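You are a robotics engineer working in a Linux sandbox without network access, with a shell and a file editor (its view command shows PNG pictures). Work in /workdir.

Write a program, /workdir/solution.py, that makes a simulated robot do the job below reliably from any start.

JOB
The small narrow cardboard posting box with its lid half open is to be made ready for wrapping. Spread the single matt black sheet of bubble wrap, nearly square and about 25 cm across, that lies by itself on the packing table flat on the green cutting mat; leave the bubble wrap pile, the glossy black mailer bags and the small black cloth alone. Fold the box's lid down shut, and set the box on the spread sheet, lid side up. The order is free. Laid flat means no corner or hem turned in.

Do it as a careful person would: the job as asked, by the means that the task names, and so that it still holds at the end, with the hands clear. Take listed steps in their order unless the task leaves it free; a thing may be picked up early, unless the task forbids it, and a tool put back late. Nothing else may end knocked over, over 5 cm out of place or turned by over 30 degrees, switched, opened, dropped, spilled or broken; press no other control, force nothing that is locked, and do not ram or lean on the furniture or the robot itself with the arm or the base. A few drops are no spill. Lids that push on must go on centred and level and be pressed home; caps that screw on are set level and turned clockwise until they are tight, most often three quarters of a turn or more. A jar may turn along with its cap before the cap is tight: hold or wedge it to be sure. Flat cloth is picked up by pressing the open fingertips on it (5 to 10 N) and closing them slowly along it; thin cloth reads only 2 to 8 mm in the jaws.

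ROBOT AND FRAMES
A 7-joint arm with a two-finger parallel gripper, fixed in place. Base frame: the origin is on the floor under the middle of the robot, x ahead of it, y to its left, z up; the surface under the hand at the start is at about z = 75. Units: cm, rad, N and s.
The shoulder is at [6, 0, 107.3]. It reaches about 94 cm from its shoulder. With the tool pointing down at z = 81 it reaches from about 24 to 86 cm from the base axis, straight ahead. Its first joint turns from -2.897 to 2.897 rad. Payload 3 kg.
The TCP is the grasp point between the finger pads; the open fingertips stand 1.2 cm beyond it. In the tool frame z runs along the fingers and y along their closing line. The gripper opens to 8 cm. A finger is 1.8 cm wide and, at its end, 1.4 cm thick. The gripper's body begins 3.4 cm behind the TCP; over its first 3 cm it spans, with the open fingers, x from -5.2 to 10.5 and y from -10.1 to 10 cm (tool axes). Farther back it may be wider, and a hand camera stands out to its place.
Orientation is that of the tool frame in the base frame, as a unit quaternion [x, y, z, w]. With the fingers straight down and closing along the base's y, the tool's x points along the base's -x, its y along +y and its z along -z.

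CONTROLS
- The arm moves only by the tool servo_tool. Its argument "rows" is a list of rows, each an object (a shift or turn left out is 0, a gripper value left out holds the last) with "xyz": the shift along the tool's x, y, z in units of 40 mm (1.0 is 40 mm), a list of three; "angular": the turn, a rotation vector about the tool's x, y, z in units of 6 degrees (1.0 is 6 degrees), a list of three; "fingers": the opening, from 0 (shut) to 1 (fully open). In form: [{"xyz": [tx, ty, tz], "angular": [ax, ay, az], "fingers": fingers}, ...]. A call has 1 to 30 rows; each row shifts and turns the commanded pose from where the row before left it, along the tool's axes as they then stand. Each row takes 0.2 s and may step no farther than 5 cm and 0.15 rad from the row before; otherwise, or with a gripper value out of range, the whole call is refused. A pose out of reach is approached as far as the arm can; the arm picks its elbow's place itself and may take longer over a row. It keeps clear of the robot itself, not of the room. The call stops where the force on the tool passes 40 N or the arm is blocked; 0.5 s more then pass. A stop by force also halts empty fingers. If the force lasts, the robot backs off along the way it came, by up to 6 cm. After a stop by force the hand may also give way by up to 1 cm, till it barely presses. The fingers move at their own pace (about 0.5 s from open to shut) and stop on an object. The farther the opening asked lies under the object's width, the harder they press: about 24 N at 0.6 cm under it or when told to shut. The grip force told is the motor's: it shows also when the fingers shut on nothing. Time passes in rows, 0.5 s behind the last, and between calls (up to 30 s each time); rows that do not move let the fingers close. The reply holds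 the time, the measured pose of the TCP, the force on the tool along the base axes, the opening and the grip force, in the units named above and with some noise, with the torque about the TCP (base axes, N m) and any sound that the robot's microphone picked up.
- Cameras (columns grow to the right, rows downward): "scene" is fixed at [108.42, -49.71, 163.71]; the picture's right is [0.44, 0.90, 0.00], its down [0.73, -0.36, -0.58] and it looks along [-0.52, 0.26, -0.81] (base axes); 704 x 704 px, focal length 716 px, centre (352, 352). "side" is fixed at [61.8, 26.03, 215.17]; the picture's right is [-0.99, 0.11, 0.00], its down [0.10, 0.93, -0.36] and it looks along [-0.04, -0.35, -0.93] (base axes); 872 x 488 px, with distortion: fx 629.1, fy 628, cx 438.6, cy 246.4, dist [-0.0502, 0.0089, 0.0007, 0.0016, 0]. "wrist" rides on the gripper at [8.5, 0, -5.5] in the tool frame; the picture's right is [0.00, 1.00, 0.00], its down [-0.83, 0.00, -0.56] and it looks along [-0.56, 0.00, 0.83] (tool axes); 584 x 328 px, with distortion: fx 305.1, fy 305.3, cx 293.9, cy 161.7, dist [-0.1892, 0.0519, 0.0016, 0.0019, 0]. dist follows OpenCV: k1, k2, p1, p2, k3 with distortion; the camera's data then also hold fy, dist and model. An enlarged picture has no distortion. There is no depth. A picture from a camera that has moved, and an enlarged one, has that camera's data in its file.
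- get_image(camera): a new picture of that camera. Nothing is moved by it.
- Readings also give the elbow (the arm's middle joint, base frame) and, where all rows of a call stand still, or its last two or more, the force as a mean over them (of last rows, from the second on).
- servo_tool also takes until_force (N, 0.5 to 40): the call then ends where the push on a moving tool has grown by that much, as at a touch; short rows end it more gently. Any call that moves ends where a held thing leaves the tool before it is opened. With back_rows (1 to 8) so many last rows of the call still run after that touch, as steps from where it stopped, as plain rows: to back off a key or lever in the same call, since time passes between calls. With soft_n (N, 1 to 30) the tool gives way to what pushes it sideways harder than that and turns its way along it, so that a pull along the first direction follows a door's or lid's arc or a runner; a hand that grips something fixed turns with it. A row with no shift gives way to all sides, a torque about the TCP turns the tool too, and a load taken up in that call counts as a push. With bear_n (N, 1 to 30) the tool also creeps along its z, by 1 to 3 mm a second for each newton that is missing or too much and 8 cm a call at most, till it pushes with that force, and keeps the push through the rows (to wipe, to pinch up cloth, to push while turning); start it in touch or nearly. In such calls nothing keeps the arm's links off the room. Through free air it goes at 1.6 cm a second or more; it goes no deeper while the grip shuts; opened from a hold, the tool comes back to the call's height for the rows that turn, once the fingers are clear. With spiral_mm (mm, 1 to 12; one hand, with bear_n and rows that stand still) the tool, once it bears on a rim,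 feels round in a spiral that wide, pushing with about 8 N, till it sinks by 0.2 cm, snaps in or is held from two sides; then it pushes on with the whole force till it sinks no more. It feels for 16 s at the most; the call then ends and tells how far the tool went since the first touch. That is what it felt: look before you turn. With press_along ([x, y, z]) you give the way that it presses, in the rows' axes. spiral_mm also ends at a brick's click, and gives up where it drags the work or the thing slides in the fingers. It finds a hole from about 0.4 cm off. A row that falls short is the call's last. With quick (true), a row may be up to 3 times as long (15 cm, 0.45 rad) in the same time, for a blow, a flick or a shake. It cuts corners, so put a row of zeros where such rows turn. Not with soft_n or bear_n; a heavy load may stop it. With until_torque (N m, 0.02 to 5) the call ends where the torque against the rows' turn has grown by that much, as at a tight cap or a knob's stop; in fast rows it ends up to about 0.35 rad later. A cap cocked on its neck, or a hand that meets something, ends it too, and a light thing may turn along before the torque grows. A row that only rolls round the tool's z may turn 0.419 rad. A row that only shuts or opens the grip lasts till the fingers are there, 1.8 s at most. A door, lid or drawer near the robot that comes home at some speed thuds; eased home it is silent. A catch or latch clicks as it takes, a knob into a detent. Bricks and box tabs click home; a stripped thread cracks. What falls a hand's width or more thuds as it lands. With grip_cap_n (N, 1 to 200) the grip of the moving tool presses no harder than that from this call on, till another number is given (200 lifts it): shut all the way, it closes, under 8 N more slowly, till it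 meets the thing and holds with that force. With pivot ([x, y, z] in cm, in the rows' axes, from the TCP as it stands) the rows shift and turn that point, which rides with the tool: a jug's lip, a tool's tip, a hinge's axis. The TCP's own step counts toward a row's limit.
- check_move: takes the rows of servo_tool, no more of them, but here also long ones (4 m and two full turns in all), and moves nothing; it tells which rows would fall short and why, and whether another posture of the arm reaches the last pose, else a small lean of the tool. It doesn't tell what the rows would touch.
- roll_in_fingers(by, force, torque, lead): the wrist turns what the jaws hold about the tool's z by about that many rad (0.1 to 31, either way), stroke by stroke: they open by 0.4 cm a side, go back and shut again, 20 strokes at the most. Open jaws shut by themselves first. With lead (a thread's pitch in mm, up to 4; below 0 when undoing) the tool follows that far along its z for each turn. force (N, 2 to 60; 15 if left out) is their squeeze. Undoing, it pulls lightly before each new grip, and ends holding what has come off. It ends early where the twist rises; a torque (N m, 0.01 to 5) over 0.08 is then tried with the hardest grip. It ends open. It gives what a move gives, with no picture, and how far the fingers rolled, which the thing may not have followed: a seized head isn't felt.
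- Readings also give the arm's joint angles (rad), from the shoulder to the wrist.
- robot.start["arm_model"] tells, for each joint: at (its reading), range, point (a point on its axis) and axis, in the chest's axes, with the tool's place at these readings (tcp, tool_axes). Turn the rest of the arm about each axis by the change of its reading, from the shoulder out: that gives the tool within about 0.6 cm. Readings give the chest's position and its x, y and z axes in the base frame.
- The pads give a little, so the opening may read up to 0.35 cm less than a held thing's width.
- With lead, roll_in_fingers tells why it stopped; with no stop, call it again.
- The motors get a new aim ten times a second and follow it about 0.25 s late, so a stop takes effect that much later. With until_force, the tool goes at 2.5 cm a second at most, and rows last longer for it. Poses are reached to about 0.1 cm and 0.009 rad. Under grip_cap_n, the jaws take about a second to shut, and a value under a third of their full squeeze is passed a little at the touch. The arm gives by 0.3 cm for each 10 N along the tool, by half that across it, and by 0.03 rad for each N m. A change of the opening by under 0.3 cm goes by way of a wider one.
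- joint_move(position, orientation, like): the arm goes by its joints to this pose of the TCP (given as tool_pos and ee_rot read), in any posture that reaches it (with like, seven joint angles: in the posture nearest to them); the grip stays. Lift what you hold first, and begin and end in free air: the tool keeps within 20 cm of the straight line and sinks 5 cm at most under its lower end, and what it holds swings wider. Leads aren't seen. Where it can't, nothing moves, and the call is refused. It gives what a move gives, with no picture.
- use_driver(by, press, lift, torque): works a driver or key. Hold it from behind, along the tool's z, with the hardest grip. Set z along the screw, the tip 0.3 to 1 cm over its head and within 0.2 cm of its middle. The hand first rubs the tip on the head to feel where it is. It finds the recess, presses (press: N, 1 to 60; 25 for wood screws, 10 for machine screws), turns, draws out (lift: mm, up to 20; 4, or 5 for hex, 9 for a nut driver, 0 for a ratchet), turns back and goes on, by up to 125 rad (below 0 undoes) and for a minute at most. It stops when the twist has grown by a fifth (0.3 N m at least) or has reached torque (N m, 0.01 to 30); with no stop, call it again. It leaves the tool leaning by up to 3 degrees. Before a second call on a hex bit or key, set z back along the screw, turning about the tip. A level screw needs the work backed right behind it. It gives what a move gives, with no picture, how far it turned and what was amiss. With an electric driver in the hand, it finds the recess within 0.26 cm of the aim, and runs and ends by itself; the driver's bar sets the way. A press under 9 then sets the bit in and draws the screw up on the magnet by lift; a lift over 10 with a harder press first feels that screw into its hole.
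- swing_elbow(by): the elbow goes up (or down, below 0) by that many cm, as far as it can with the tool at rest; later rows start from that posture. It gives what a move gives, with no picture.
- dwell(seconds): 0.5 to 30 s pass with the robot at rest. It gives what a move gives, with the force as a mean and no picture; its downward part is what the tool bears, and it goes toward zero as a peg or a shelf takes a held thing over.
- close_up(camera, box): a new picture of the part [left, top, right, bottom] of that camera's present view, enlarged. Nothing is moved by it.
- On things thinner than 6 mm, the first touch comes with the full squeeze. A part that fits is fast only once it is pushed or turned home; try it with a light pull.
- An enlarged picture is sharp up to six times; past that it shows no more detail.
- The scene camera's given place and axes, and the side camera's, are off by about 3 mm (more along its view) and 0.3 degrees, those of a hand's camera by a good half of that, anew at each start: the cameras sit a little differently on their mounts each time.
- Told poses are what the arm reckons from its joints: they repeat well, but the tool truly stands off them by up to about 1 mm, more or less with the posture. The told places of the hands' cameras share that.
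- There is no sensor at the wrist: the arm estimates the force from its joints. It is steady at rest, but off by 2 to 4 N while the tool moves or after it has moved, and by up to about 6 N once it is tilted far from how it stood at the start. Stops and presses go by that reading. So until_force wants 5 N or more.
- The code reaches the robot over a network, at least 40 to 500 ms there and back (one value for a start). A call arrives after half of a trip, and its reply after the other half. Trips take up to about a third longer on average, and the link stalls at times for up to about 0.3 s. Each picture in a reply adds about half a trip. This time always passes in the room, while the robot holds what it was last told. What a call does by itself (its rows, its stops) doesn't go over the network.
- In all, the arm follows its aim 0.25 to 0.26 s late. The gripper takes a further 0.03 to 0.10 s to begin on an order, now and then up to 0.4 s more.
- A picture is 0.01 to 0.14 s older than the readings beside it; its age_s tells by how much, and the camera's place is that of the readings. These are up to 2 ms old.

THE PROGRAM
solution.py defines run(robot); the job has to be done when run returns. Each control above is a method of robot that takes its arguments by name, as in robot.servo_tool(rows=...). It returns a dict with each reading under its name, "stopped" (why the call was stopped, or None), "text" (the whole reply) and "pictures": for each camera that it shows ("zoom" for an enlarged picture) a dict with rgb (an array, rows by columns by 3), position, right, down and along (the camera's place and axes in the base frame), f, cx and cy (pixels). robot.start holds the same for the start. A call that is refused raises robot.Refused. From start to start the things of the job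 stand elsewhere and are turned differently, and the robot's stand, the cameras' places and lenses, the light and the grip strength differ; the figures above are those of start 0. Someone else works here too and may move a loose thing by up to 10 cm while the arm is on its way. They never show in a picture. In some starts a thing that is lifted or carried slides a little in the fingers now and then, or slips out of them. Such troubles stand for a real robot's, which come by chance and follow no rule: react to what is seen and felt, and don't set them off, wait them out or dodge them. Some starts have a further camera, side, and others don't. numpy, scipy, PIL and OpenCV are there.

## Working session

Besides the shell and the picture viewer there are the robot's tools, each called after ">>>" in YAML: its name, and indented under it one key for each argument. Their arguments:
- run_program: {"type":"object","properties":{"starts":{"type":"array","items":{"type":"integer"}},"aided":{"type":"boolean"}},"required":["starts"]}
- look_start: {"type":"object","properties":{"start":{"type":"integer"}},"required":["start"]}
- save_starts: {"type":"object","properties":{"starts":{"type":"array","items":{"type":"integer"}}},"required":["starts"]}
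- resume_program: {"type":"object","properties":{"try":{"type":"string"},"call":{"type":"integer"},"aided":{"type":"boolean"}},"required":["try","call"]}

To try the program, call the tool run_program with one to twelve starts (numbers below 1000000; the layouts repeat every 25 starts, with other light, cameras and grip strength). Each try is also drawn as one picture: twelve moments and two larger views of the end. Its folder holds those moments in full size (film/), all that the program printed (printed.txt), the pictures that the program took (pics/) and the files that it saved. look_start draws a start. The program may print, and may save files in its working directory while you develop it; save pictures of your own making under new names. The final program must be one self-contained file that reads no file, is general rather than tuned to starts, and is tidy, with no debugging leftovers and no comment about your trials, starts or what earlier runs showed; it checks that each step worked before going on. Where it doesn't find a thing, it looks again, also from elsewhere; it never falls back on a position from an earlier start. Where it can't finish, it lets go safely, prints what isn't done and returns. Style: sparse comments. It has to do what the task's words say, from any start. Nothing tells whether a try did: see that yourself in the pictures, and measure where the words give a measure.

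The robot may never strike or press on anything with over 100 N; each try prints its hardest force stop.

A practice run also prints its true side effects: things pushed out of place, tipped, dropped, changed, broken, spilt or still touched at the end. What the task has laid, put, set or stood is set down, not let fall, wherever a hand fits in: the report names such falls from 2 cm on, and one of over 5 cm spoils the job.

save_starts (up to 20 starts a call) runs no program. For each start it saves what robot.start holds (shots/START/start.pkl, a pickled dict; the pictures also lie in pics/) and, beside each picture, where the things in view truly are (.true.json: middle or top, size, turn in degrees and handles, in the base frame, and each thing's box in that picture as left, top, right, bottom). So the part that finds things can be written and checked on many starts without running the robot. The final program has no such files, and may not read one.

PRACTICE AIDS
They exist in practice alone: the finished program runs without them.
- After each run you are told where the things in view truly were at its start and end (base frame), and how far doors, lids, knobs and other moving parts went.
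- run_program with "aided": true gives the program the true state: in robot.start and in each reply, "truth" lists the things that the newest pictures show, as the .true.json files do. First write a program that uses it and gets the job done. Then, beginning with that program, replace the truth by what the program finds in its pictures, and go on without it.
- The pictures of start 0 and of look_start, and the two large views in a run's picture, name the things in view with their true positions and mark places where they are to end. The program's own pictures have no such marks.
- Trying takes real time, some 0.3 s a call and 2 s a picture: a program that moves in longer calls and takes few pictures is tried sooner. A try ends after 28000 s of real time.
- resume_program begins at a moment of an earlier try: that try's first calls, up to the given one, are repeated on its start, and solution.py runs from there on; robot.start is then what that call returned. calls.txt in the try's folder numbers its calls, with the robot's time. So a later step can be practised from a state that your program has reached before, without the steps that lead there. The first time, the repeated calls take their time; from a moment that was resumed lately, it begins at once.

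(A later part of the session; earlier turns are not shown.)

```bash
cd /workdir; cat > show_truth.py <<'E'
import json,glob,pickle,os,sys
import numpy as np
parts={}
for s in range(40):
    p=f'shots/{s}/start.pkl'
    st=pickle.load(open(p,'rb'))
    T={}
    for f in sorted(glob.glob(f'shots/{s}/pics/*.true.json')):
        for t in json.load(open(f))['things']:
            T.setdefault(t['name'],t)
    print(s, len(st['pictures']), 'tool',st['tool_pos'], 'sheet',T['bubble wrap sheet']['centre'][:2],'mat',T['cutting mat']['top'][:2],'box',T['posting box']['centre'][:2],T['posting box']['yaw'],T['posting box lid']['now'], st['pictures']['scene']['rgb'].shape[:2], st['chest position'])
    if s in(16,20):
        for n,t in T.items(): print('      ',t)
E
python3 show_truth.py
python3 - <<'E'
from PIL import Image
W=Image.new('RGB',(4*480,3*480))
for i in range(12):
    W.paste(Image.open(f'/workdir/shots/{i+1}/pics/000_scene.png').resize((480,480)),((i%4)*480,(i//4)*480))
W.save('/workdir/pics/m1.png')
E
```

```text
0 3 tool [35.17, -40.48, 106.26] sheet [41.0, 11.0] mat [77.0, -22.0] box [69.5, 4.2] -88.0 45.6 (704, 704) [0.01, -0.0, 107.31]
1 3 tool [38.06, -24.83, 105.67] sheet [41.0, 11.0] mat [77.0, -22.0] box [68.7, -2.1] -83.0 45.6 (704, 704) [0.0, 0.0, 107.3]
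2 3 tool [44.06, -9.7, 108.96] sheet [41.0, 16.0] mat [77.0, -17.0] box [70.3, 2.1] -76.0 45.6 (704, 704) [0.0, 0.01, 107.29]
3 3 tool [45.43, -7.78, 103.45] sheet [41.0, 11.0] mat [77.0, -22.0] box [65.1, -0.4] -67.0 45.6 (704, 704) [0.0, 0.01, 107.28]
4 3 tool [48.42, -9.43, 104.89] sheet [41.0, 16.0] mat [77.0, -17.0] box [76.2, 7.3] -119.0 45.6 (704, 704) [-0.01, -0.01, 107.3]
5 3 tool [43.14, 14.04, 102.79] sheet [41.0, 11.0] mat [77.0, -22.0] box [76.2, 1.3] -78.0 45.6 (704, 704) [-0.0, 0.01, 107.31]
6 3 tool [34.69, -25.85, 103.41] sheet [41.0, 11.0] mat [77.0, -22.0] box [60.3, -1.0] 154.0 45.6 (704, 704) [-0.02, -0.01, 107.3]
7 3 tool [29.52, -39.78, 105.74] sheet [41.0, 11.0] mat [77.0, -22.0] box [63.2, 0.4] -66.0 45.6 (704, 704) [-0.0, 0.02, 107.3]
8 3 tool [42.83, 16.02, 105.89] sheet [41.0, 11.0] mat [77.0, -22.0] box [69.6, 2.9] -97.0 45.6 (704, 704) [-0.0, -0.0, 107.3]
9 3 tool [42.67, 23.1, 106.73] sheet [41.0, 11.0] mat [77.0, -22.0] box [63.4, -1.8] -114.0 45.6 (704, 704) [-0.0, 0.01, 107.31]
10 3 tool [48.45, 2.4, 98.34] sheet [41.0, 11.0] mat [77.0, -22.0] box [72.6, 3.9] -112.0 45.6 (704, 704) [0.01, -0.01, 107.31]
11 3 tool [38.67, -18.86, 101.42] sheet [41.0, 11.0] mat [77.0, -22.0] box [68.2, 0.6] -124.0 45.6 (704, 704) [0.01, 0.01, 107.3]
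12 3 tool [41.09, 9.17, 106.38] sheet [41.0, 11.0] mat [77.0, -22.0] box [75.7, -4.1] -100.0 45.6 (704, 704) [-0.01, 0.01, 107.3]
13 3 tool [51.49, -7.23, 100.54] sheet [41.0, 16.0] mat [77.0, -17.0] box [67.0, 3.1] -171.0 45.6 (704, 704) [-0.0, -0.0, 107.3]
14 3 tool [42.75, -16.54, 99.39] sheet [41.0, 11.0] mat [77.0, -22.0] box [67.5, -0.7] -142.0 45.6 (704, 704) [0.01, 0.0, 107.31]
15 3 tool [54.04, -10.97, 106.2] sheet [41.0, 6.0] mat [77.0, -27.0] box [66.1, -8.9] -107.0 45.6 (704, 704) [0.01, -0.0, 107.31]
16 3 tool [48.45, -1.74, 98.66] sheet [41.0, 6.0] mat [77.0, -27.0] box [64.0, -3.6] -79.0 45.6 (704, 704) [-0.0, -0.0, 107.31]
       {'name': 'bubble wrap sheet', 'centre': [41.0, 6.0, 75.2], 'corners': [[28.3, -5.0, 75.2], [53.3, -5.5, 75.2], [53.7, 17.0, 75.2], [28.7, 17.5, 75.2]], 'top_z': 75.2, 'own_corners': [[53.7, 17.0, 75.2], [28.7, 17.5, 75.2], [28.3, -5.0, 75.2], [53.3, -5.5, 75.2]], 'lies_open': 1.0, 'box': [468, 284, 624, 418]}
       {'name': 'cutting mat', 'top': [77.0, -27.0, 75.2], 'size': [30.0, 20.0], 'yaw': -180.0}
       {'name': 'posting box lid', 'centre': [63.8, -2.7, 80.7], 'moves': 'turns', 'axis': [0.98, 0.19, 0.0], 'pivot': [63.4, -0.7, 78.7], 'now': 45.6, 'shut_open': [90.0, 0.0], 'box': [463, 368, 506, 489]}
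       {'name': 'posting box', 'centre': [64.0, -3.6, 75.1], 'size': [5.9, 16.8, 0.2], 'yaw': -79.0, 'tilt': 0, 'foot_top_z': [75.0, 75.2], 'box': [449, 405, 476, 505]}
       {'name': 'lid ear', 'centre': [56.2, -5.3, 79.4], 'moves': 'turns', 'axis': [0.13, -0.7, 0.7], 'pivot': [55.5, -1.6, 78.1], 'now': 90.0, 'shut_open': [0.0, 90.0]}
       {'name': 'corner tab', 'centre': [55.7, -3.8, 76.9], 'moves': 'turns', 'axis': [0.0, 0.0, 1.0], 'pivot': [55.4, -2.3, 77.8], 'now': 90.0, 'shut_open': [0.0, 90.0]}
       {'name': 'box near end wall', 'centre': [55.7, -5.2, 76.6], 'moves': 'turns', 'axis': [-0.19, 0.98, 0.0], 'pivot': [54.7, 0.3, 75.1], 'now': 90.0, 'shut_open': [0.0, 90.0]}
       {'name': 'tuck flap', 'centre': [64.3, -5.6, 81.7], 'moves': 'turns', 'axis': [0.98, 0.19, 0.0], 'pivot': [64.2, -4.7, 82.7], 'now': 90.0, 'shut_open': [0.0, 105.0], 'box': [449, 371, 476, 471]}
       {'name': 'box back wall', 'centre': [63.4, -0.8, 76.9], 'moves': 'turns', 'axis': [0.98, 0.19, 0.0], 'pivot': [63.4, -0.8, 75.1], 'now': 90.0, 'shut_open': [0.0, 90.0], 'box': [490, 393, 506, 505]}
       {'name': 'box front wall', 'centre': [64.5, -6.5, 76.8], 'moves': 'turns', 'axis': [-0.98, -0.19, 0.0], 'pivot': [64.5, -6.5, 75.1], 'now': 90.0, 'shut_open': [0.0, 90.0], 'box': [444, 389, 459, 504]}
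       {'name': 'box far end wall', 'centre': [72.2, -2.1, 76.6], 'moves': 'turns', 'axis': [0.19, -0.98, 0.0], 'pivot': [71.1, 3.5, 75.1], 'now': 90.0, 'shut_open': [0.0, 90.0], 'box': [456, 491, 504, 506]}
       {'name': 'clear plastic bag', 'centre': [48.5, -26.3, 75.8], 'corners': [[46.2, -37.7, 75.3], [55.2, -35.9, 75.9], [50.9, -15.3, 75.9], [42.0, -17.3, 76.2]], 'top_z': 76.3, 'own_corners': [[50.9, -15.3, 75.9], [42.0, -17.3, 76.2], [46.2, -37.7, 75.3], [55.2, -35.9, 75.9]], 'lies_open': 1.0, 'box': [263, 324, 401, 367]}
17 3 tool [34.9, -33.66, 107.39] sheet [41.0, 11.0] mat [77.0, -22.0] box [61.4, -4.2] -87.0 45.6 (704, 704) [-0.01, 0.01, 107.29]
18 3 tool [46.51, -1.9, 105.7] sheet [41.0, 11.0] mat [77.0, -22.0] box [66.3, -6.4] -94.0 45.6 (704, 704) [0.0, -0.01, 107.31]
19 3 tool [40.34, -0.06, 106.24] sheet [41.0, 11.0] mat [77.0, -22.0] box [71.2, -0.8] -151.0 45.6 (704, 704) [-0.01, -0.01, 107.29]
20 3 tool [50.03, 24.15, 100.28] sheet [41.0, 11.0] mat [77.0, -22.0] box [63.9, 1.7] 178.0 45.6 (704, 704) [0.0, 0.01, 107.3]
       {'name': 'bubble wrap sheet', 'centre': [41.0, 11.0, 75.2], 'corners': [[28.3, 0.0, 75.2], [53.3, -0.5, 75.2], [53.7, 22.0, 75.2], [28.7, 22.5, 75.2]], 'top_z': 75.2, 'own_corners': [[53.7, 22.0, 75.2], [28.7, 22.5, 75.2], [28.3, 0.0, 75.2], [53.3, -0.5, 75.2]], 'lies_open': 1.0, 'box': [416, 243, 570, 369]}
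       {'name': 'cutting mat', 'top': [77.0, -22.0, 75.2], 'size': [30.0, 20.0], 'yaw': 180.0}
       {'name': 'posting box lid', 'centre': [64.8, 1.6, 80.7], 'moves': 'turns', 'axis': [-0.03, -1.0, 0.0], 'pivot': [66.8, 1.6, 78.7], 'now': 45.6, 'shut_open': [90.0, 0.0], 'box': [398, 397, 515, 437]}
       {'name': 'posting box', 'centre': [63.9, 1.7, 75.1], 'size': [5.9, 16.8, 0.2], 'yaw': 178.0, 'tilt': 0, 'foot_top_z': [75.0, 75.2]}
       {'name': 'lid ear', 'centre': [64.0, 9.6, 79.4], 'moves': 'turns', 'axis': [-0.71, 0.02, 0.7], 'pivot': [67.7, 9.5, 78.1], 'now': 90.0, 'shut_open': [0.0, 90.0]}
       {'name': 'corner tab', 'centre': [62.7, 9.9, 76.9], 'moves': 'turns', 'axis': [0.0, 0.0, -1.0], 'pivot': [61.2, 9.9, 66.5], 'now': 90.0, 'shut_open': [0.0, 90.0]}
       {'name': 'box near end wall', 'centre': [64.1, 10.0, 76.6], 'moves': 'turns', 'axis': [1.0, -0.03, 0.0], 'pivot': [69.8, 9.9, 75.1], 'now': 90.0, 'shut_open': [0.0, 90.0]}
       {'name': 'tuck flap', 'centre': [61.9, 1.7, 81.7], 'moves': 'turns', 'axis': [-0.03, -1.0, 0.0], 'pivot': [62.8, 1.7, 82.7], 'now': 90.0, 'shut_open': [0.0, 105.0], 'box': [402, 392, 511, 400]}
       {'name': 'box front wall', 'centre': [60.9, 1.7, 76.8], 'moves': 'turns', 'axis': [0.03, 1.0, 0.0], 'pivot': [60.9, 1.7, 75.1], 'now': 90.0, 'shut_open': [0.0, 90.0]}
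       {'name': 'box back wall', 'centre': [66.8, 1.6, 76.9], 'moves': 'turns', 'axis': [-0.03, -1.0, 0.0], 'pivot': [66.8, 1.6, 75.1], 'now': 90.0, 'shut_open': [0.0, 90.0], 'box': [396, 435, 514, 448]}
       {'name': 'box far end wall', 'centre': [63.6, -6.7, 76.6], 'moves': 'turns', 'axis': [-1.0, 0.03, 0.0], 'pivot': [69.2, -6.9, 75.1], 'now': 90.0, 'shut_open': [0.0, 90.0], 'box': [394, 404, 398, 446]}
21 3 tool [38.01, -7.42, 107.12] sheet [41.0, 6.0] mat [77.0, -27.0] box [66.9, -6.0] 175.0 45.6 (704, 704) [0.01, -0.02, 107.3]
22 3 tool [38.95, -2.75, 107.77] sheet [41.0, 11.0] mat [77.0, -22.0] box [62.0, -2.7] -54.0 45.6 (704, 704) [0.01, -0.0, 107.31]
23 3 tool [53.35, -5.49, 106.06] sheet [41.0, 16.0] mat [77.0, -17.0] box [68.0, 7.1] -111.0 45.6 (704, 704) [-0.0, -0.02, 107.3]
24 3 tool [38.97, -28.87, 100.39] sheet [41.0, 11.0] mat [77.0, -22.0] box [77.4, -5.1] -83.0 45.6 (704, 704) [0.01, -0.0, 107.33]
25 3 tool [52.47, 4.84, 102.54] sheet [41.0, 11.0] mat [77.0, -22.0] box [69.5, 4.2] -88.0 45.6 (704, 704) [0.01, 0.02, 107.3]
26 3 tool [38.96, 5.67, 109.01] sheet [41.0, 11.0] mat [77.0, -22.0] box [68.7, -2.1] -83.0 45.6 (704, 704) [0.01, 0.02, 107.29]
27 3 tool [40.71, 27.37, 105.61] sheet [41.0, 16.0] mat [77.0, -17.0] box [70.3, 2.1] -76.0 45.6 (704, 704) [-0.01, 0.01, 107.3]
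28 3 tool [47.87, -2.66, 100.59] sheet [41.0, 11.0] mat [77.0, -22.0] box [65.1, -0.4] -67.0 45.6 (704, 704) [-0.02, -0.02, 107.29]
29 3 tool [39.66, 10.7, 107.32] sheet [41.0, 16.0] mat [77.0, -17.0] box [76.2, 7.3] -119.0 45.6 (704, 704) [-0.01, -0.01, 107.29]
30 3 tool [43.69, -14.59, 107.04] sheet [41.0, 11.0] mat [77.0, -22.0] box [76.2, 1.3] -78.0 45.6 (704, 704) [0.01, 0.0, 107.3]
31 3 tool [33.04, -27.83, 106.61] sheet [41.0, 11.0] mat [77.0, -22.0] box [60.3, -1.0] 154.0 45.6 (704, 704) [-0.01, -0.02, 107.3]
32 3 tool [34.38, -34.25, 101.56] sheet [41.0, 11.0] mat [77.0, -22.0] box [63.2, 0.4] -66.0 45.6 (704, 704) [-0.01, -0.0, 107.29]
33 3 tool [40.37, 26.91, 106.75] sheet [41.0, 11.0] mat [77.0, -22.0] box [69.6, 2.9] -97.0 45.6 (704, 704) [0.0, -0.01, 107.3]
34 3 tool [43.64, 18.41, 107.07] sheet [41.0, 11.0] mat [77.0, -22.0] box [63.4, -1.8] -114.0 45.6 (704, 704) [-0.0, 0.0, 107.3]
35 3 tool [44.58, -11.19, 103.25] sheet [41.0, 11.0] mat [77.0, -22.0] box [72.6, 3.8] -112.0 45.6 (704, 704) [-0.0, -0.0, 107.32]
36 3 tool [51.0, 5.53, 105.07] sheet [41.0, 11.0] mat [77.0, -22.0] box [68.2, 0.6] -124.0 45.6 (704, 704) [-0.02, 0.01, 107.3]
37 3 tool [40.59, 20.75, 108.62] sheet [41.0, 11.0] mat [77.0, -22.0] box [75.7, -4.1] -100.0 45.6 (704, 704) [0.0, -0.0, 107.29]
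38 3 tool [39.17, 28.63, 102.58] sheet [41.0, 16.0] mat [77.0, -17.0] box [67.0, 3.1] -171.0 45.6 (704, 704) [0.01, -0.0, 107.3]
39 3 tool [45.54, -16.81, 107.54] sheet [41.0, 11.0] mat [77.0, -22.0] box [67.5, -0.7] -142.0 45.6 (704, 704) [-0.01, -0.0, 107.29]
```

View /workdir/pics/m1.png

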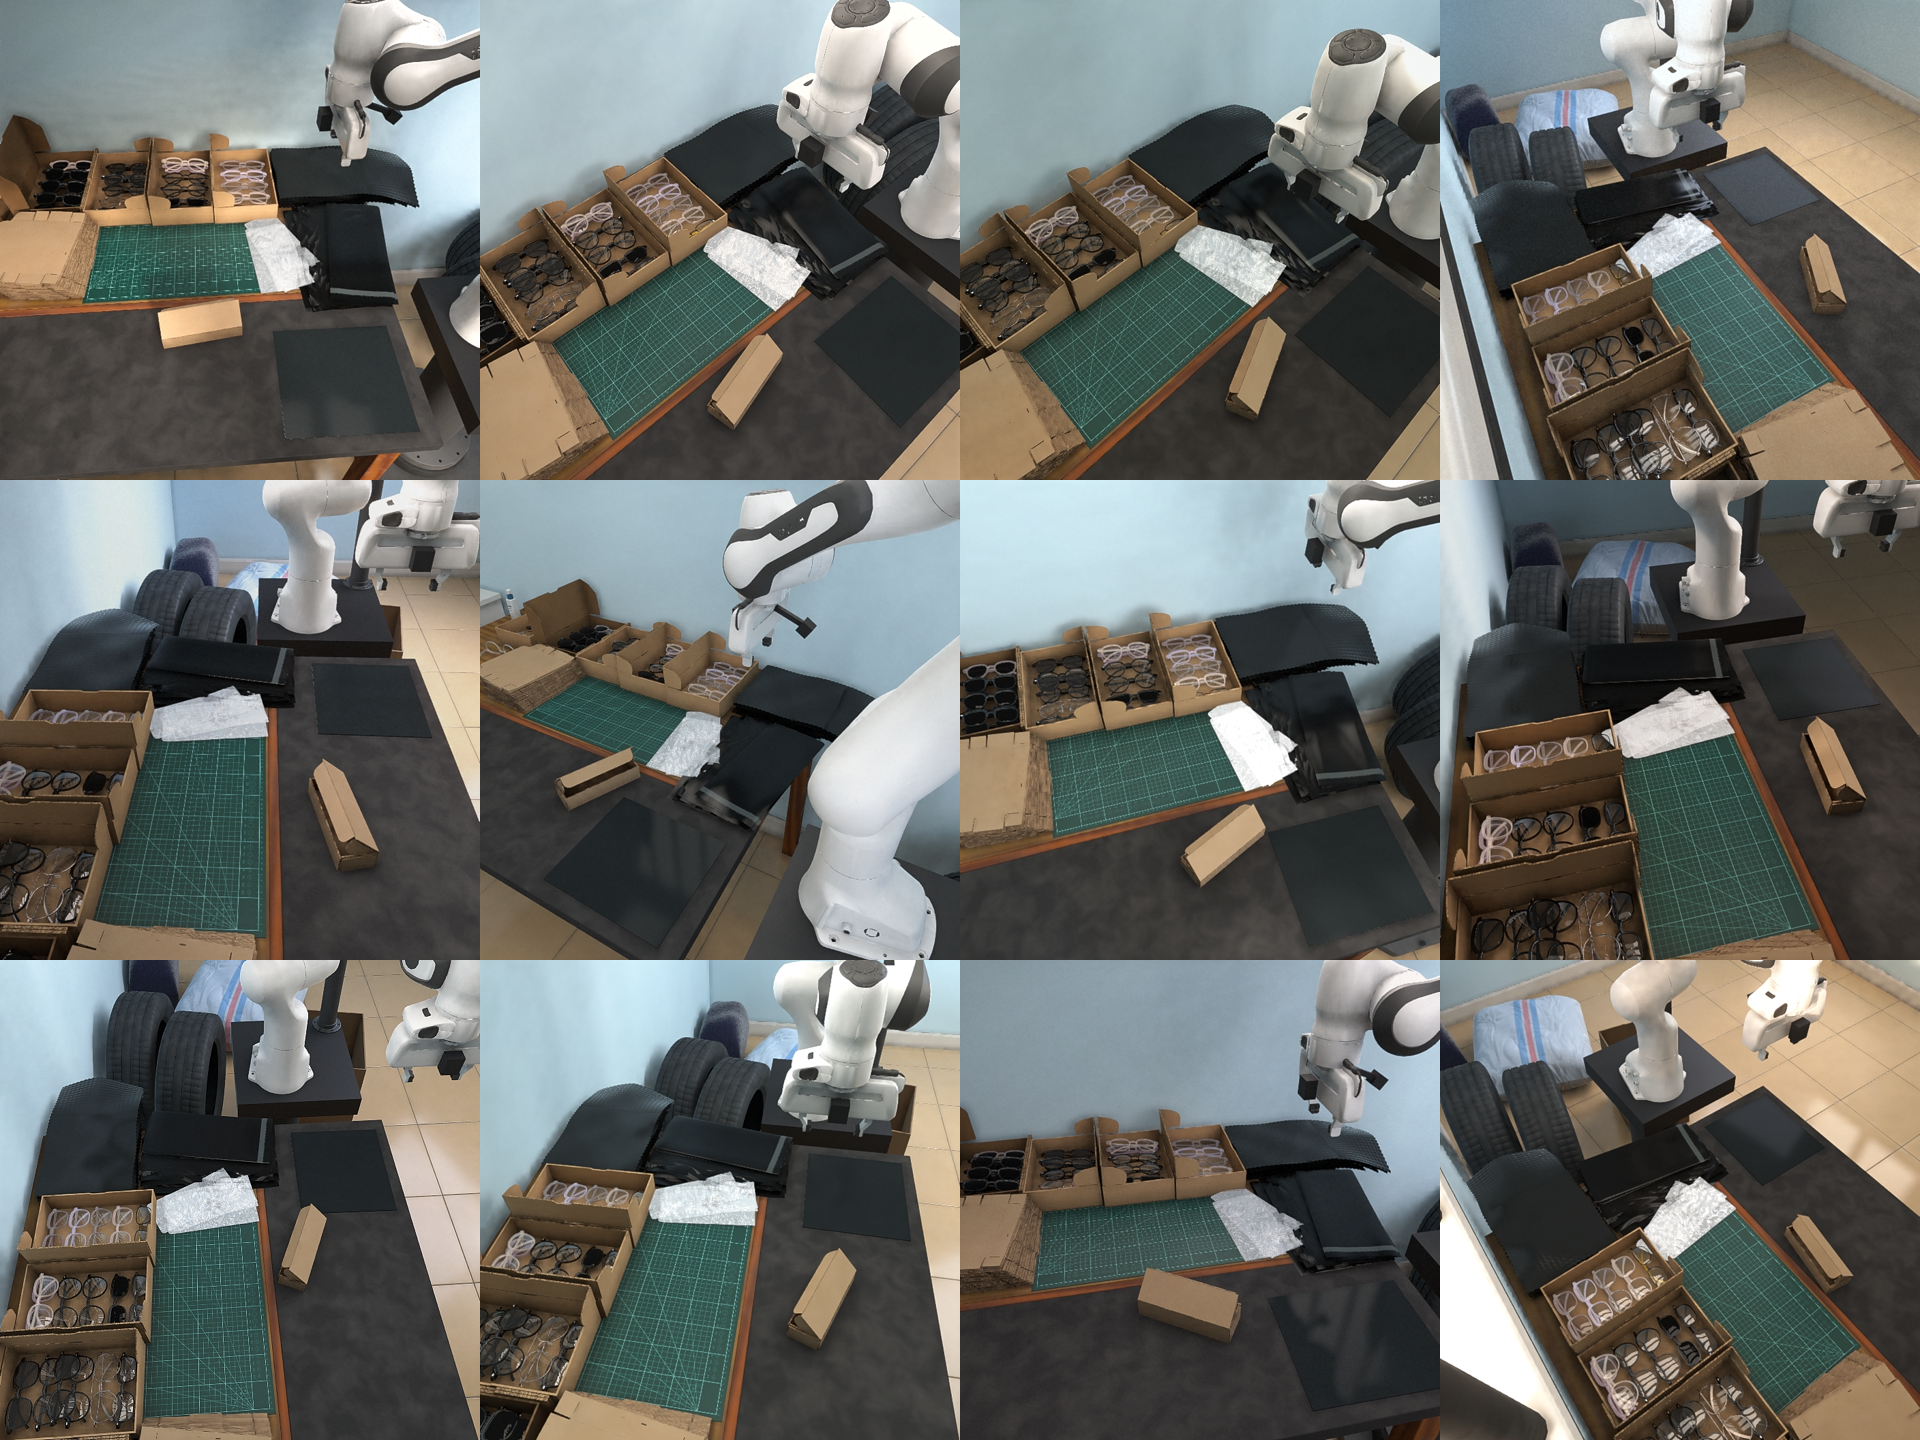

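```bash
cd /workdir; mkdir -p dev; cat > dev/lib.py <<'E'
import numpy as np, cv2
from scipy.spatial.transform import Rotation as Rot
from PIL import Image

def unit(v):
    v=np.asarray(v,float); return v/np.linalg.norm(v)
def down(yaw, tilt=0.0):
    """yaw: direction the hand camera faces (tool -x); tilt leans the fingers that way."""
    return Rot.from_euler('z',yaw).as_matrix()@Rot.from_euler('y',-tilt).as_matrix()@np.diag([-1.,1,-1])

class Arm:
    def __init__(s,robot):
        s.r=robot; s.last=robot.start; s.take(robot.start); s.truth={}
        s.upd(robot.start)
    def upd(s,o):
        for t in o.get('truth',[]) or []:
            s.truth[t['name']]=t
    def take(s,o):
        s.last=o; s.p=np.array(o['tool_pos'],float); s.R=Rot.from_quat(o['ee_rot']).as_matrix()
        s.F=np.array(o['ft_force'],float); s.gap=o['finger_gap']
        if hasattr(s,'truth'): s.upd(o)
        return o
    def rows(s,way,step=4.0,turn=0.13):
        rows=[]; p,R=s.p.copy(),s.R.copy()
        for w in way:
            q=np.asarray(w[0],float); Q=R if w[1] is None else w[1]
            f=w[2] if len(w)>2 else None
            rv=Rot.from_matrix(R.T@Q).as_rotvec()
            n=max(1,int(np.ceil(max(np.linalg.norm(q-p)/step,np.linalg.norm(rv)/turn))))
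            d=(q-p)/n; dR=Rot.from_rotvec(rv/n).as_matrix()
            for i in range(n):
                row={'xyz':(R.T@d/4).tolist(),'angular':(rv/n/np.radians(6)).tolist()}
                if f is not None: row['fingers']=float(np.clip(f/8,0,1))
                rows.append(row); R=R@dR
            p=q
        return rows
    def path(s,way,step=4.0,turn=0.13,**kw):
        rows=s.rows(way,step,turn)
        for i in range(0,len(rows),30):
            o=s.take(s.r.servo_tool(rows=rows[i:i+30],**kw))
            if o['stopped']: break
        return o
    def go(s,p,R=None,f=None,step=4.0,turn=0.13,**kw):
        return s.path([(p,R,f)],step,turn,**kw)
    def grip(s,f,n=1,**kw):
        return s.take(s.r.servo_tool(rows=[{'fingers':f/8}]*n,**kw))
    def say(s,tag=''):
        o=s.last
        print(tag,'t',o['clock'],'p',o['tool_pos'],'F',o['ft_force'],'gap',o['finger_gap'],o['grasp_force'],'stop',o['stopped'],[l for l in o['text'].split('\n') if 'sound' in l.lower() or 'heard' in l.lower()])
    def pic(s,cam):
        o=s.r.get_image(camera=cam); s.upd(o); return o['pictures'][cam]
    def zoom(s,cam,P,half):
        c=s.r.start['pictures'][cam]
        d=np.asarray(P,float)-c['position']; z=d@c['along']
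        u=c['cx']+c['f']*(d@c['right'])/z; v=c['cy']+c['f']*(d@c['down'])/z; h=c['f']*half/z
        H,W=c['rgb'].shape[:2]
        o=s.r.close_up(camera=cam,box=[int(max(0,u-h)),int(max(0,v-h)),int(min(W,u+h)),int(min(H,v+h))]); s.upd(o)
        return o['pictures']['zoom']
E
cat > dev/e1.py <<'E'
def run(robot):
    a=Arm(robot)
    print(a.truth.keys())
    b=a.truth['posting box']; c=np.array(b['centre'])
    a.zoom('scene',c+[0,0,3],12)
    a.zoom('scene',[41,11,75],18)
    o=a.go([45,10,105],down(0)); a.say(); print(o['text'], o['pictures'].keys())
    a.pic('wrist')
    a.go([60,0,105],down(0,-0.3)); a.say()
    a.pic('wrist')
    a.go([70,-20,105],down(0,-0.3)); a.say()
    a.pic('wrist')
    a.go(c+[0,-9,11],down(np.pi/2)); a.say()
    a.pic('wrist')
    a.go(c+[-14,0,9],down(0)); a.say()
    p=a.pic('wrist')
    o=robot.close_up(camera='wrist',box=[200,40,400,240]); print(o['text']); print({k:(v if k!='rgb' else v.shape) for k,v in o['pictures']['zoom'].items()})
    print({k:(v if k!='rgb' else v.shape) for k,v in p.items()})
    for n,t in a.truth.items(): print(t)
E
cat dev/lib.py dev/e1.py > solution.py
```

```text
(no output)
```

>>> run_program:
  starts: [0]
  aided: true

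```text
start 0: the program ran to its end; ended at 15 s after 13 calls; force stops 0; side effects: none; picture: runs/003_start0/film.png
truly, at the start (base frame, cm): bubble wrap sheet middle [41.0, 11.0, 75.2], its own corners [[53.7, 22.0, 75.2], [28.7, 22.5, 75.2], [28.3, 0.0, 75.2], [53.3, -0.5, 75.2]], 100% lying open; cutting mat top [77.0, -22.0, 75.2], turned 180.0 degrees; posting box lid middle [69.5, 5.2, 80.7], turned to 45.6 degrees (shut 90.0, open 0.0); posting box middle [69.5, 4.2, 75.1], turned -88.0 degrees; bubble wrap pile middle [26.2, -50.7, 75.1], turned 180.0 degrees; black mailer bag middle [29.7, -21.0, 77.0], its own corners [[39.4, -6.9, 77.0], [25.2, -4.4, 77.1], [19.8, -35.9, 77.0], [34.0, -38.4, 77.1]], 100% lying open; pink square glasses middle [55.8, -41.6, 76.8], turned -180.0 degrees; brown rectangular glasses middle [55.8, -36.8, 76.8], turned -180.0 degrees; black mailer bag middle [29.7, -20.6, 76.7], its own corners [[38.8, -6.0, 76.7], [24.4, -4.3, 76.7], [20.6, -36.0, 76.7], [34.9, -37.8, 76.8]], 100% lying open; black mailer pile middle [35.5, -21.0, 75.8], turned 173.0 degrees; smoky oval glasses middle [55.7, -46.5, 76.7], turned -180.0 degrees; clear plastic bag middle [48.2, -25.1, 76.1], its own corners [[47.5, -14.0, 76.1], [39.5, -18.2, 76.5], [49.1, -36.7, 76.1], [57.2, -32.5, 76.2]], 100% lying open; left temple arm middle [55.4, -42.4, 75.6], turned to 85.0 degrees (shut 85.0, open 0.0); right temple arm middle [56.4, -42.3, 76.2], turned to 87.7 degrees (shut 88.0, open 0.0); left temple arm middle [55.4, -37.3, 75.7], turned to 85.0 degrees (shut 85.0, open 0.0); right stock box middle [56.4, -46.7, 78.0], turned 180.0 degrees
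truly, at the end (base frame, cm): bubble wrap sheet middle [41.0, 11.0, 75.2], its own corners [[53.7, 22.0, 75.2], [28.7, 22.5, 75.2], [28.3, 0.0, 75.2], [53.3, -0.5, 75.2]], 100% lying open; cutting mat top [77.0, -22.0, 75.2], turned 180.0 degrees; posting box lid middle [69.5, 5.2, 80.7], turned to 45.6 degrees (shut 90.0, open 0.0); posting box middle [69.5, 4.2, 75.1], turned -88.0 degrees; lid ear middle [61.6, 3.8, 79.4], turned to 90.0 degrees (shut 0.0, open 90.0); corner tab middle [61.3, 5.3, 76.9], turned to 90.0 degrees (shut 0.0, open 90.0); box near end wall middle [61.1, 3.9, 76.6], turned to 90.0 degrees (shut 0.0, open 90.0); corner tab middle [61.4, 2.6, 76.9], turned to 90.0 degrees (shut 0.0, open 90.0); tuck flap middle [69.6, 2.2, 81.7], turned to 90.0 degrees (shut 0.0, open 105.0); box back wall middle [69.4, 7.2, 76.9], turned to 90.0 degrees (shut 0.0, open 90.0); box front wall middle [69.6, 1.3, 76.8], turned to 90.0 degrees (shut 0.0, open 90.0); lid ear middle [77.4, 4.4, 79.4], turned to 90.0 degrees (shut 0.0, open 90.0); corner tab middle [77.6, 5.9, 76.9], turned to 90.0 degrees (shut 0.0, open 90.0); corner tab middle [77.7, 3.1, 76.9], turned to 90.0 degrees (shut 0.0, open 90.0); box far end wall middle [77.9, 4.5, 76.6], turned to 90.0 degrees (shut 0.0, open 90.0); clear plastic bag middle [51.3, -21.1, 75.3], its own corners [[54.8, -10.5, 75.5], [45.7, -11.4, 75.1], [47.8, -32.3, 75.1], [57.0, -31.4, 75.5]], 100% lying open
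truly, parts that move: posting box lid turns from 90 (shut) to 0 (open) degrees: 45.6 at the start, 45.6 to 45.6 on the way, 45.6 at the end; left temple arm turns from 85 (shut) to 0 (open) degrees: 85 at the start, 85 to 85 on the way, 85 at the end; right temple arm turns from 88 (shut) to 0 (open) degrees: 87.7 at the start, 87.7 to 87.7 on the way, 87.7 at the end; left temple arm turns from 85 (shut) to 0 (open) degrees: 85 at the start, 85 to 85 on the way, 85 at the end; lid ear turns from 0 (shut) to 90 (open) degrees: 90 at the start, 90 to 90 on the way, 90 at the end; corner tab turns from 0 (shut) to 90 (open) degrees: 90 at the start, 90 to 90 on the way, 90 at the end; box near end wall turns from 0 (shut) to 90 (open) degrees: 90 at the start, 90 to 90 on the way, 90 at the end; corner tab turns from 0 (shut) to 90 (open) degrees: 90 at the start, 90 to 90 on the way, 90 at the end
57.0, -31.4, 75.5], [54.8, -10.5, 75.5], [45.7, -11.4, 75.1]], 'top_z': 75.6, 'own_corners': [[54.8, -10.5, 75.5], [45.7, -11.4, 75.1], [47.8, -32.3, 75.1], [57.0, -31.4, 75.5]], 'lies_open': 1.0}
{'name': 'left temple arm', 'centre': [72.7, -37.3, 75.7], 'moves': 'turns', 'axis': [0.0, -1.0, 0.03], 'pivot': [66.5, -37.9, 75.7], 'now': 85.0, 'shut_open': [85.0, 0.0]}
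{'name': 'right temple arm', 'centre': [73.7, -41.5, 76.3], 'moves': 'turns', 'axis': [0.0, 1.0, -0.03], 'pivot': [79.8, -42.0, 76.8], 'now': 87.7, 'shut_open': [88.0, 0.0]}
{'name': 'right stock box', 'centre': [56.4, -46.7, 78.0], 'size': [16.6, 25.0, 5.8], 'yaw': 180.0, 'tilt': 1, 'foot_top_z': [75.0, 81.1]}
{'name': 'lid ear', 'centre': [77.4, 4.4, 79.4], 'moves': 'turns', 'axis': [-0.02, 0.71, -0.7], 'pivot': [77.3, 8.1, 78.1], 'now': 90.0, 'shut_open': [0.0, 90.0]}
{'name': 'corner tab', 'centre': [77.7, 3.1, 76.9], 'moves': 'turns', 'axis': [0.0, 0.0, 1.0], 'pivot': [77.8, 1.6, 66.5], 'now': 90.0, 'shut_open': [0.0, 90.0]}
{'name': 'box near end wall', 'centre': [61.1, 3.9, 76.6], 'moves': 'turns', 'axis': [-0.03, 1.0, 0.0], 'pivot': [60.9, 9.6, 75.1], 'now': 90.0, 'shut_open': [0.0, 90.0]}
{'name': 'tuck flap', 'centre': [69.6, 2.2, 81.7], 'moves': 'turns', 'axis': [1.0, 0.03, 0.0], 'pivot': [69.5, 3.1, 82.7], 'now': 90.0, 'shut_open': [0.0, 105.0]}
{'name': 'box back wall', 'centre': [69.4, 7.2, 76.9], 'moves': 'turns', 'axis': [1.0, 0.03, 0.0], 'pivot': [69.4, 7.2, 75.1], 'now': 90.0, 'shut_open': [0.0, 90.0]}
{'name': 'box front wall', 'centre': [69.6, 1.3, 76.8], 'moves': 'turns', 'axis': [-1.0, -0.03, 0.0], 'pivot': [69.6, 1.3, 75.1], 'now': 90.0, 'shut_open': [0.0, 90.0]}
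{'name': 'box far end wall', 'centre': [77.9, 4.5, 76.6], 'moves': 'turns', 'axis': [0.03, -1.0, 0.0], 'pivot': [77.7, 10.2, 75.1], 'now': 90.0, 'shut_open': [0.0, 90.0]}
{'name': 'grey rectangular glasses', 'centre': [73.1, -36.8, 76.8], 'size': [13.7, 3.5, 1.6], 'yaw': -180.0, 'tilt': 4, 'foot_top_z': [75.5, 78.2]}
{'name': 'right stock box flap', 'centre': [64.0, -46.7, 84.1], 'moves': 'turns', 'axis': [0.0, -1.0, -0.01], 'pivot': [64.5, -46.7, 81.0], 'now': -3.0, 'shut_open': [90.0, 0.0]}
{'name': 'narrow black sunglasses', 'centre': [73.1, -41.0, 76.8], 'size': [13.7, 3.5, 1.6], 'yaw': -180.0, 'tilt': 4, 'foot_top_z': [75.5, 78.1]}
{'name': 'third stock box flap', 'centre': [80.3, -47.1, 83.6], 'moves': 'turns', 'axis': [0.0, -1.0, -0.01], 'pivot': [81.1, -47.1, 81.0], 'now': 2.0, 'shut_open': [90.0, 0.0]}
```

```bash
cd /workdir; ls runs/003_start0 runs/003_start0/pics; head -c 3000 runs/003_start0/printed.txt; cat runs/003_start0/calls.txt | cut -c1-200
cat > dev/mont.py <<'E'
import sys
from PIL import Image, ImageDraw
# mont.py out cols width files...
out,cols,w=sys.argv[1],int(sys.argv[2]),int(sys.argv[3]); fs=sys.argv[4:]
ims=[Image.open(f).convert('RGB') for f in fs]
ims=[i.resize((w,int(i.height*w/i.width)),Image.LANCZOS) for i in ims]
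rows=[ims[i:i+cols] for i in range(0,len(ims),cols)]
H=sum(max(i.height for i in r) for r in rows)
W=Image.new('RGB',(cols*w,H)); y=0;k=0
for r in rows:
    for j,i in enumerate(r):
        W.paste(i,(j*w,y)); ImageDraw.Draw(W).text((j*w+3,y+3),'/'.join(fs[k].split('/')[-3:]),fill='yellow'); k+=1
    y+=max(i.height for i in r)
W.save(out)
E
python3 dev/mont.py pics/m.png 3 584 runs/003_start0/pics/00[1-9]*.png runs/003_start0/pics/01*.png
```

```text
runs/003_start0:
calls.txt
film
film.png
pics
printed.txt
solution.py

runs/003_start0/pics:
000_scene.json
000_scene.png
000_side.json
000_side.png
000_wrist.json
000_wrist.png
001_zoom.json
001_zoom.png
002_zoom.json
002_zoom.png
004_wrist.json
004_wrist.png
007_wrist.json
007_wrist.png
009_wrist.json
009_wrist.png
012_wrist.json
012_wrist.png
014_wrist.json
014_wrist.png
015_zoom.json
015_zoom.png
dict_keys(['bubble wrap sheet', 'cutting mat', 'posting box lid', 'posting box', 'bubble wrap pile', 'black mailer bag', 'pink square glasses', 'brown rectangular glasses', 'black mailer pile', 'smoky oval glasses', 'clear plastic bag', 'left temple arm', 'right temple arm', 'right stock box'])
 t 3.8 p [45.04, 10.04, 104.92] F [0.5, 0.9, -1.1] gap 7.99 0.0 stop None []
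clock: 3.8
tool_pos: [45.04, 10.04, 104.92]
ee_rot: [0.001, 1.0, -0.002, -0.001]
ft_force: [0.5, 0.9, -1.1]
wrist_torque: [-0.03, -0.11, 0.02]
finger_gap: 7.99
grasp_force: 0.0
joint angles: [-0.428, -0.518, 0.644, 2.546, 0.346, 1.051, -0.024]
elbow: [-1.01, 8.58, 138.01]
joints allow a turn about the tool's z of: [2.618, -4.014]
chest position: [0.01, 0.01, 107.31]
chest axes: [[1.0, 0.0, -0.0001], [0.0, 1.0, -0.0001], [0.0001, 0.0001, 1.0]] dict_keys([])
 t 5.7 p [60.1, -0.0, 105.02] F [-1.0, 0.1, -2.5] gap 7.99 0.2 stop None []
 t 7.8 p [69.92, -20.1, 105.02] F [-0.5, -1.0, -1.9] gap 7.99 0.0 stop None []
 t 11.3 p [69.67, -4.85, 86.09] F [1.3, -2.0, -1.9] gap 7.99 0.1 stop None []
 t 14.9 p [55.43, 4.29, 84.09] F [-2.7, -1.4, -2.2] gap 7.99 0.0 stop None []
1.56 times; it has an f, cx and cy of its own
{'position': array([47.02,  4.26, 89.48]), 'right': array([9.0e-04, 1.0e+00, 1.2e-03]), 'down': array([ 0.8237, -0.0013,  0.5671]), 'along': array([ 5.671e-01,  5.000e-04, -8.237e-01]), 'f': 476.3, 'cx': 282.0, 'cy': 200.9, 'age_s': 0.087, 'rgb': (327, 584, 3)}
{'position': array([47.01,  4.27, 89.47]), 'right': array([0.0017, 1.    , 0.0012]), 'down': array([ 0.8236, -0.002 ,  0.5672]), 'along': array([ 0.5672, -0.    , -0.8236]), 'f': 305.1, 'cx': 293.9, 'cy': 161.7, 'fy': 305.3, 'dist': array([-0.1892,  0.0519,  0.0016,  0.0019,  0.    ]), 'model': 'radial', 'age_s': 0.081, 'rgb': (328, 584, 3)}
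{'name': 'bubble wrap sheet', 'centre': [41.0, 11.0, 75.2], 'corners': [[28.3, 0.0, 75.2], [53.3, -0.5, 75.2], [53.7, 22.0, 75.2], [28.7, 22.5, 75.2]], 'top_z': 75.2, 'own_corners': [[53.7, 22.0, 75.2], [28.7, 22.5, 75.2], [28.3, 0.0, 75.2], [53.3, -0.5, 75.2]], 'lies_open': 1.0}
{'name': 'cutting mat', 'top': [77.0, -22.0, 75.2], 'size': [30.0, 20.0], 'yaw': 180.0}
{'name': 'posting box lid', 'centre': [69.5, 5.2, 80.7], 'moves': 'turns', 'axis': [1.0, 0.03, 0.0], 'pivot': [69.4, 7.2, 78.7], 'now': 45.6, 'shut_open': [90.0, 0.0]}
{'name': 'posting box', 'centre': [69.5, 4.2, 75.1], 'size': [5.9, 16.8, 0.2], 'yaw': -88.0, 'tilt': 0, 'foot_top_z': [75.0, 75.2]}
{'name': 'bubble wrap pile', 'centre': [26.2, -50.7, 75.1], 'size': [41.7, 23.6, 7.2], 'yaw': 180.0, 'tilt': 0, 'foot_top_z': [71.5, 78.7]}
{'name': 'black mailer bag', 'centre': [29.7, -20.6, 76.7], 'corners': [[34.9, -37.8, 76.8], [38.8, -6.0, 76.7], [24.4, -4.3, 76.7], [20.6, -36.0, 76.7]], 'top_z': 76.8, 'own_corners': [[38.8, -6.0, 76.7], [24.4, -4.3, 76.7], [20.6, -36.0, 76.7], [34.9, -37.8, 76.8]], 'lies_open': 1.0}
{'name': 'pink square glasses', 'centre': [55.8, -41.6, 76.8], 'size': [13.7, 4.4, 1.6], 'yaw': -180.0, 'ti1 0.1 s close_up
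2 0.4 s close_up
3 3.8 s servo_tool
4 3.9 s get_image
5 5.7 s servo_tool
6 5.8 s get_image
7 7.8 s servo_tool
8 7.9 s get_image
9 11.3 s servo_tool
10 11.4 s get_image
11 14.9 s servo_tool
12 15.0 s get_image
13 15.3 s close_up
```

View /workdir/pics/m.png

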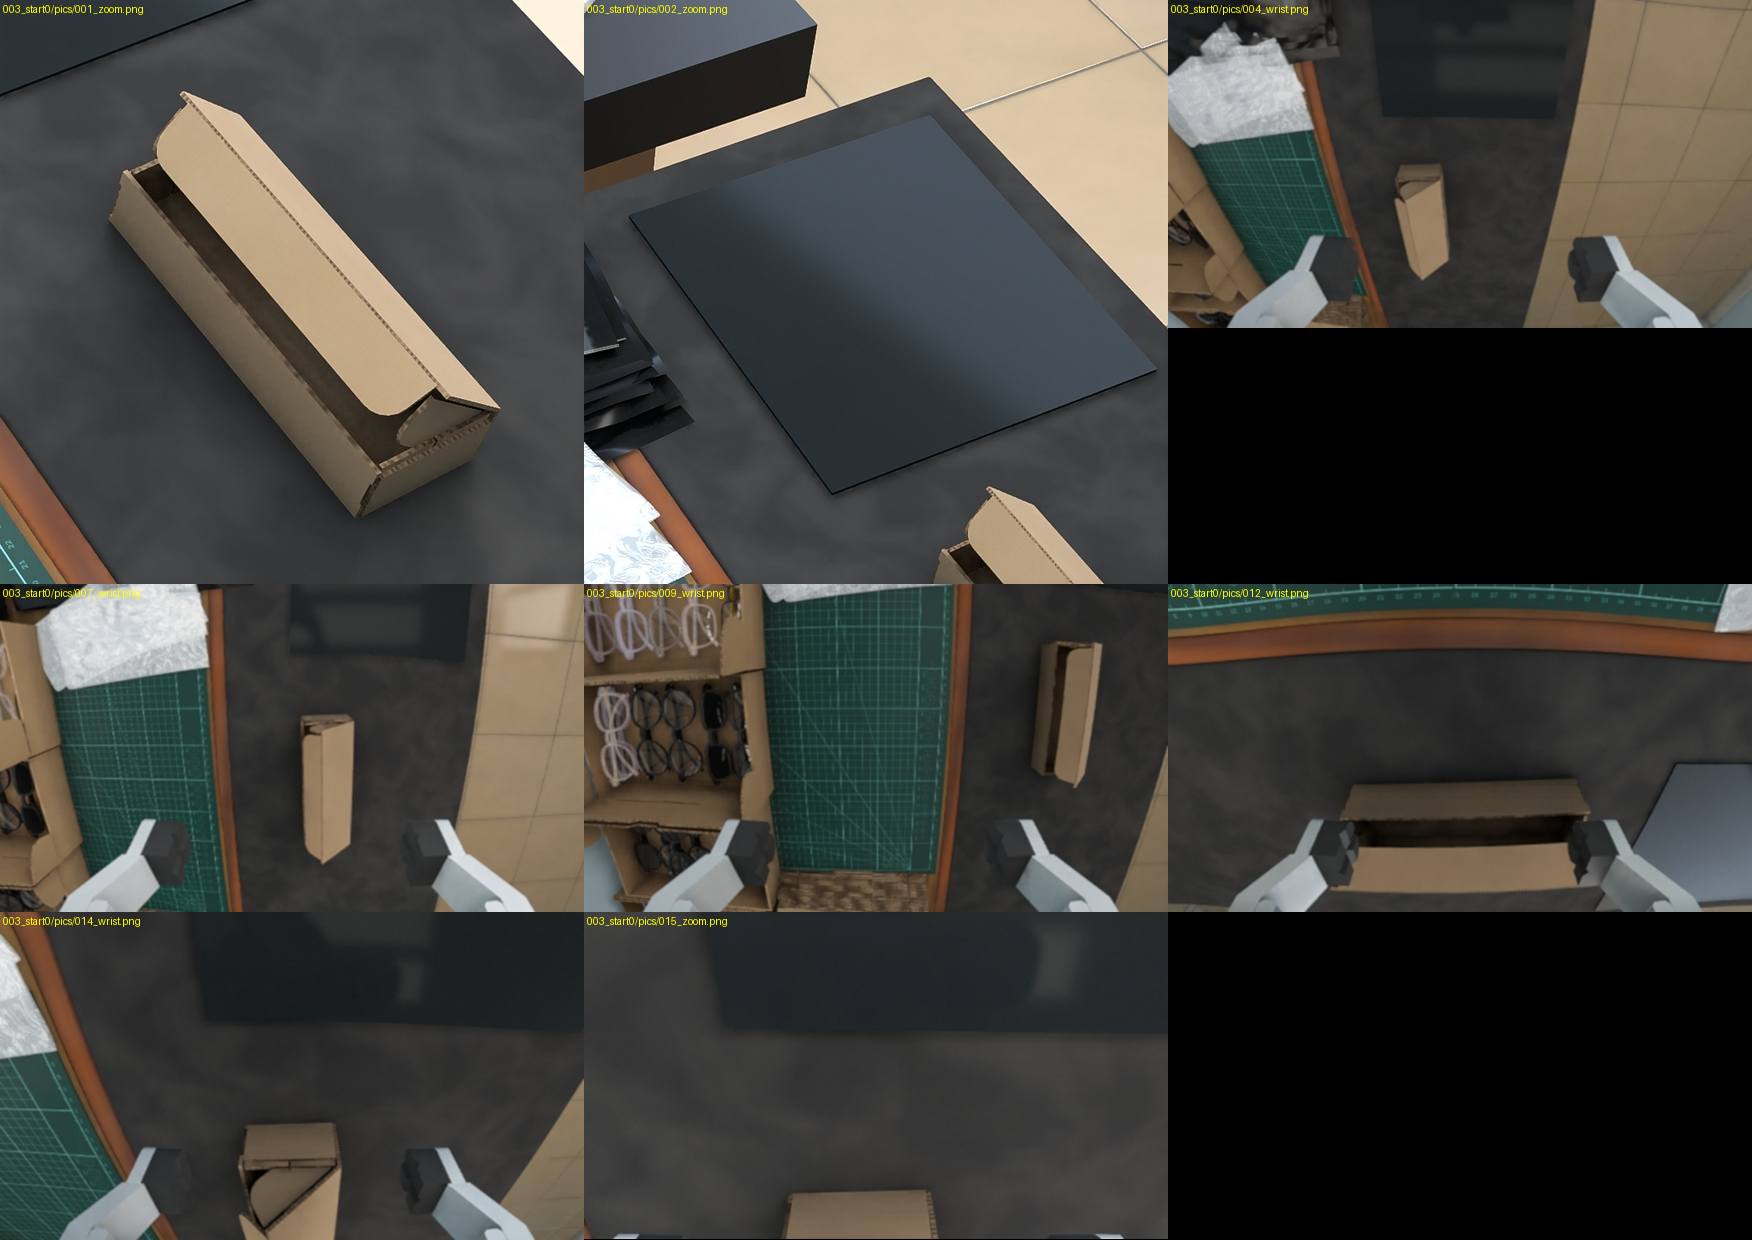

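```bash
cd /workdir; cat >> dev/lib.py <<'E'
    def boxstate(s):
        T=s.truth
        return ' '.join('%s=%s'%(k,T[n]['now']) for k,n in [('lid','posting box lid'),('flap','tuck flap'),('front','box front wall'),('back','box back wall'),('ear','lid ear')] if n in T)+' box %s %s tilt %s'%(T['posting box']['centre'],T['posting box']['yaw'],T['posting box']['tilt'])
E
cat > dev/e2.py <<'E'
def run(robot):
    a=Arm(robot)
    b=a.truth['posting box']; c=np.array(b['centre']); c[2]=75; y=np.radians(b['yaw'])
    v=np.array([np.cos(y),np.sin(y),0]); z=np.array([0,0,1.])
    R=down(y+np.pi)
    a.go([50,0,100],R,f=0)
    a.go(c+0*v+z*12,R); a.say()
    for h in [9,8,7,6.5,6,5.5,5.2,4.9,4.6]:
        a.go(c+0*v+z*h,R,until_force=10); a.zoom('scene',c+[0,0,3],12); a.say(h); print(a.boxstate())
    a.go(c+z*12,R); a.zoom('scene',c+[0,0,3],12); print(a.boxstate())
    robot.dwell(seconds=5); a.zoom('scene',c+[0,0,3],12); print(a.boxstate())
E
cat dev/lib.py dev/e2.py > solution.py
```

```text
(no output)
```

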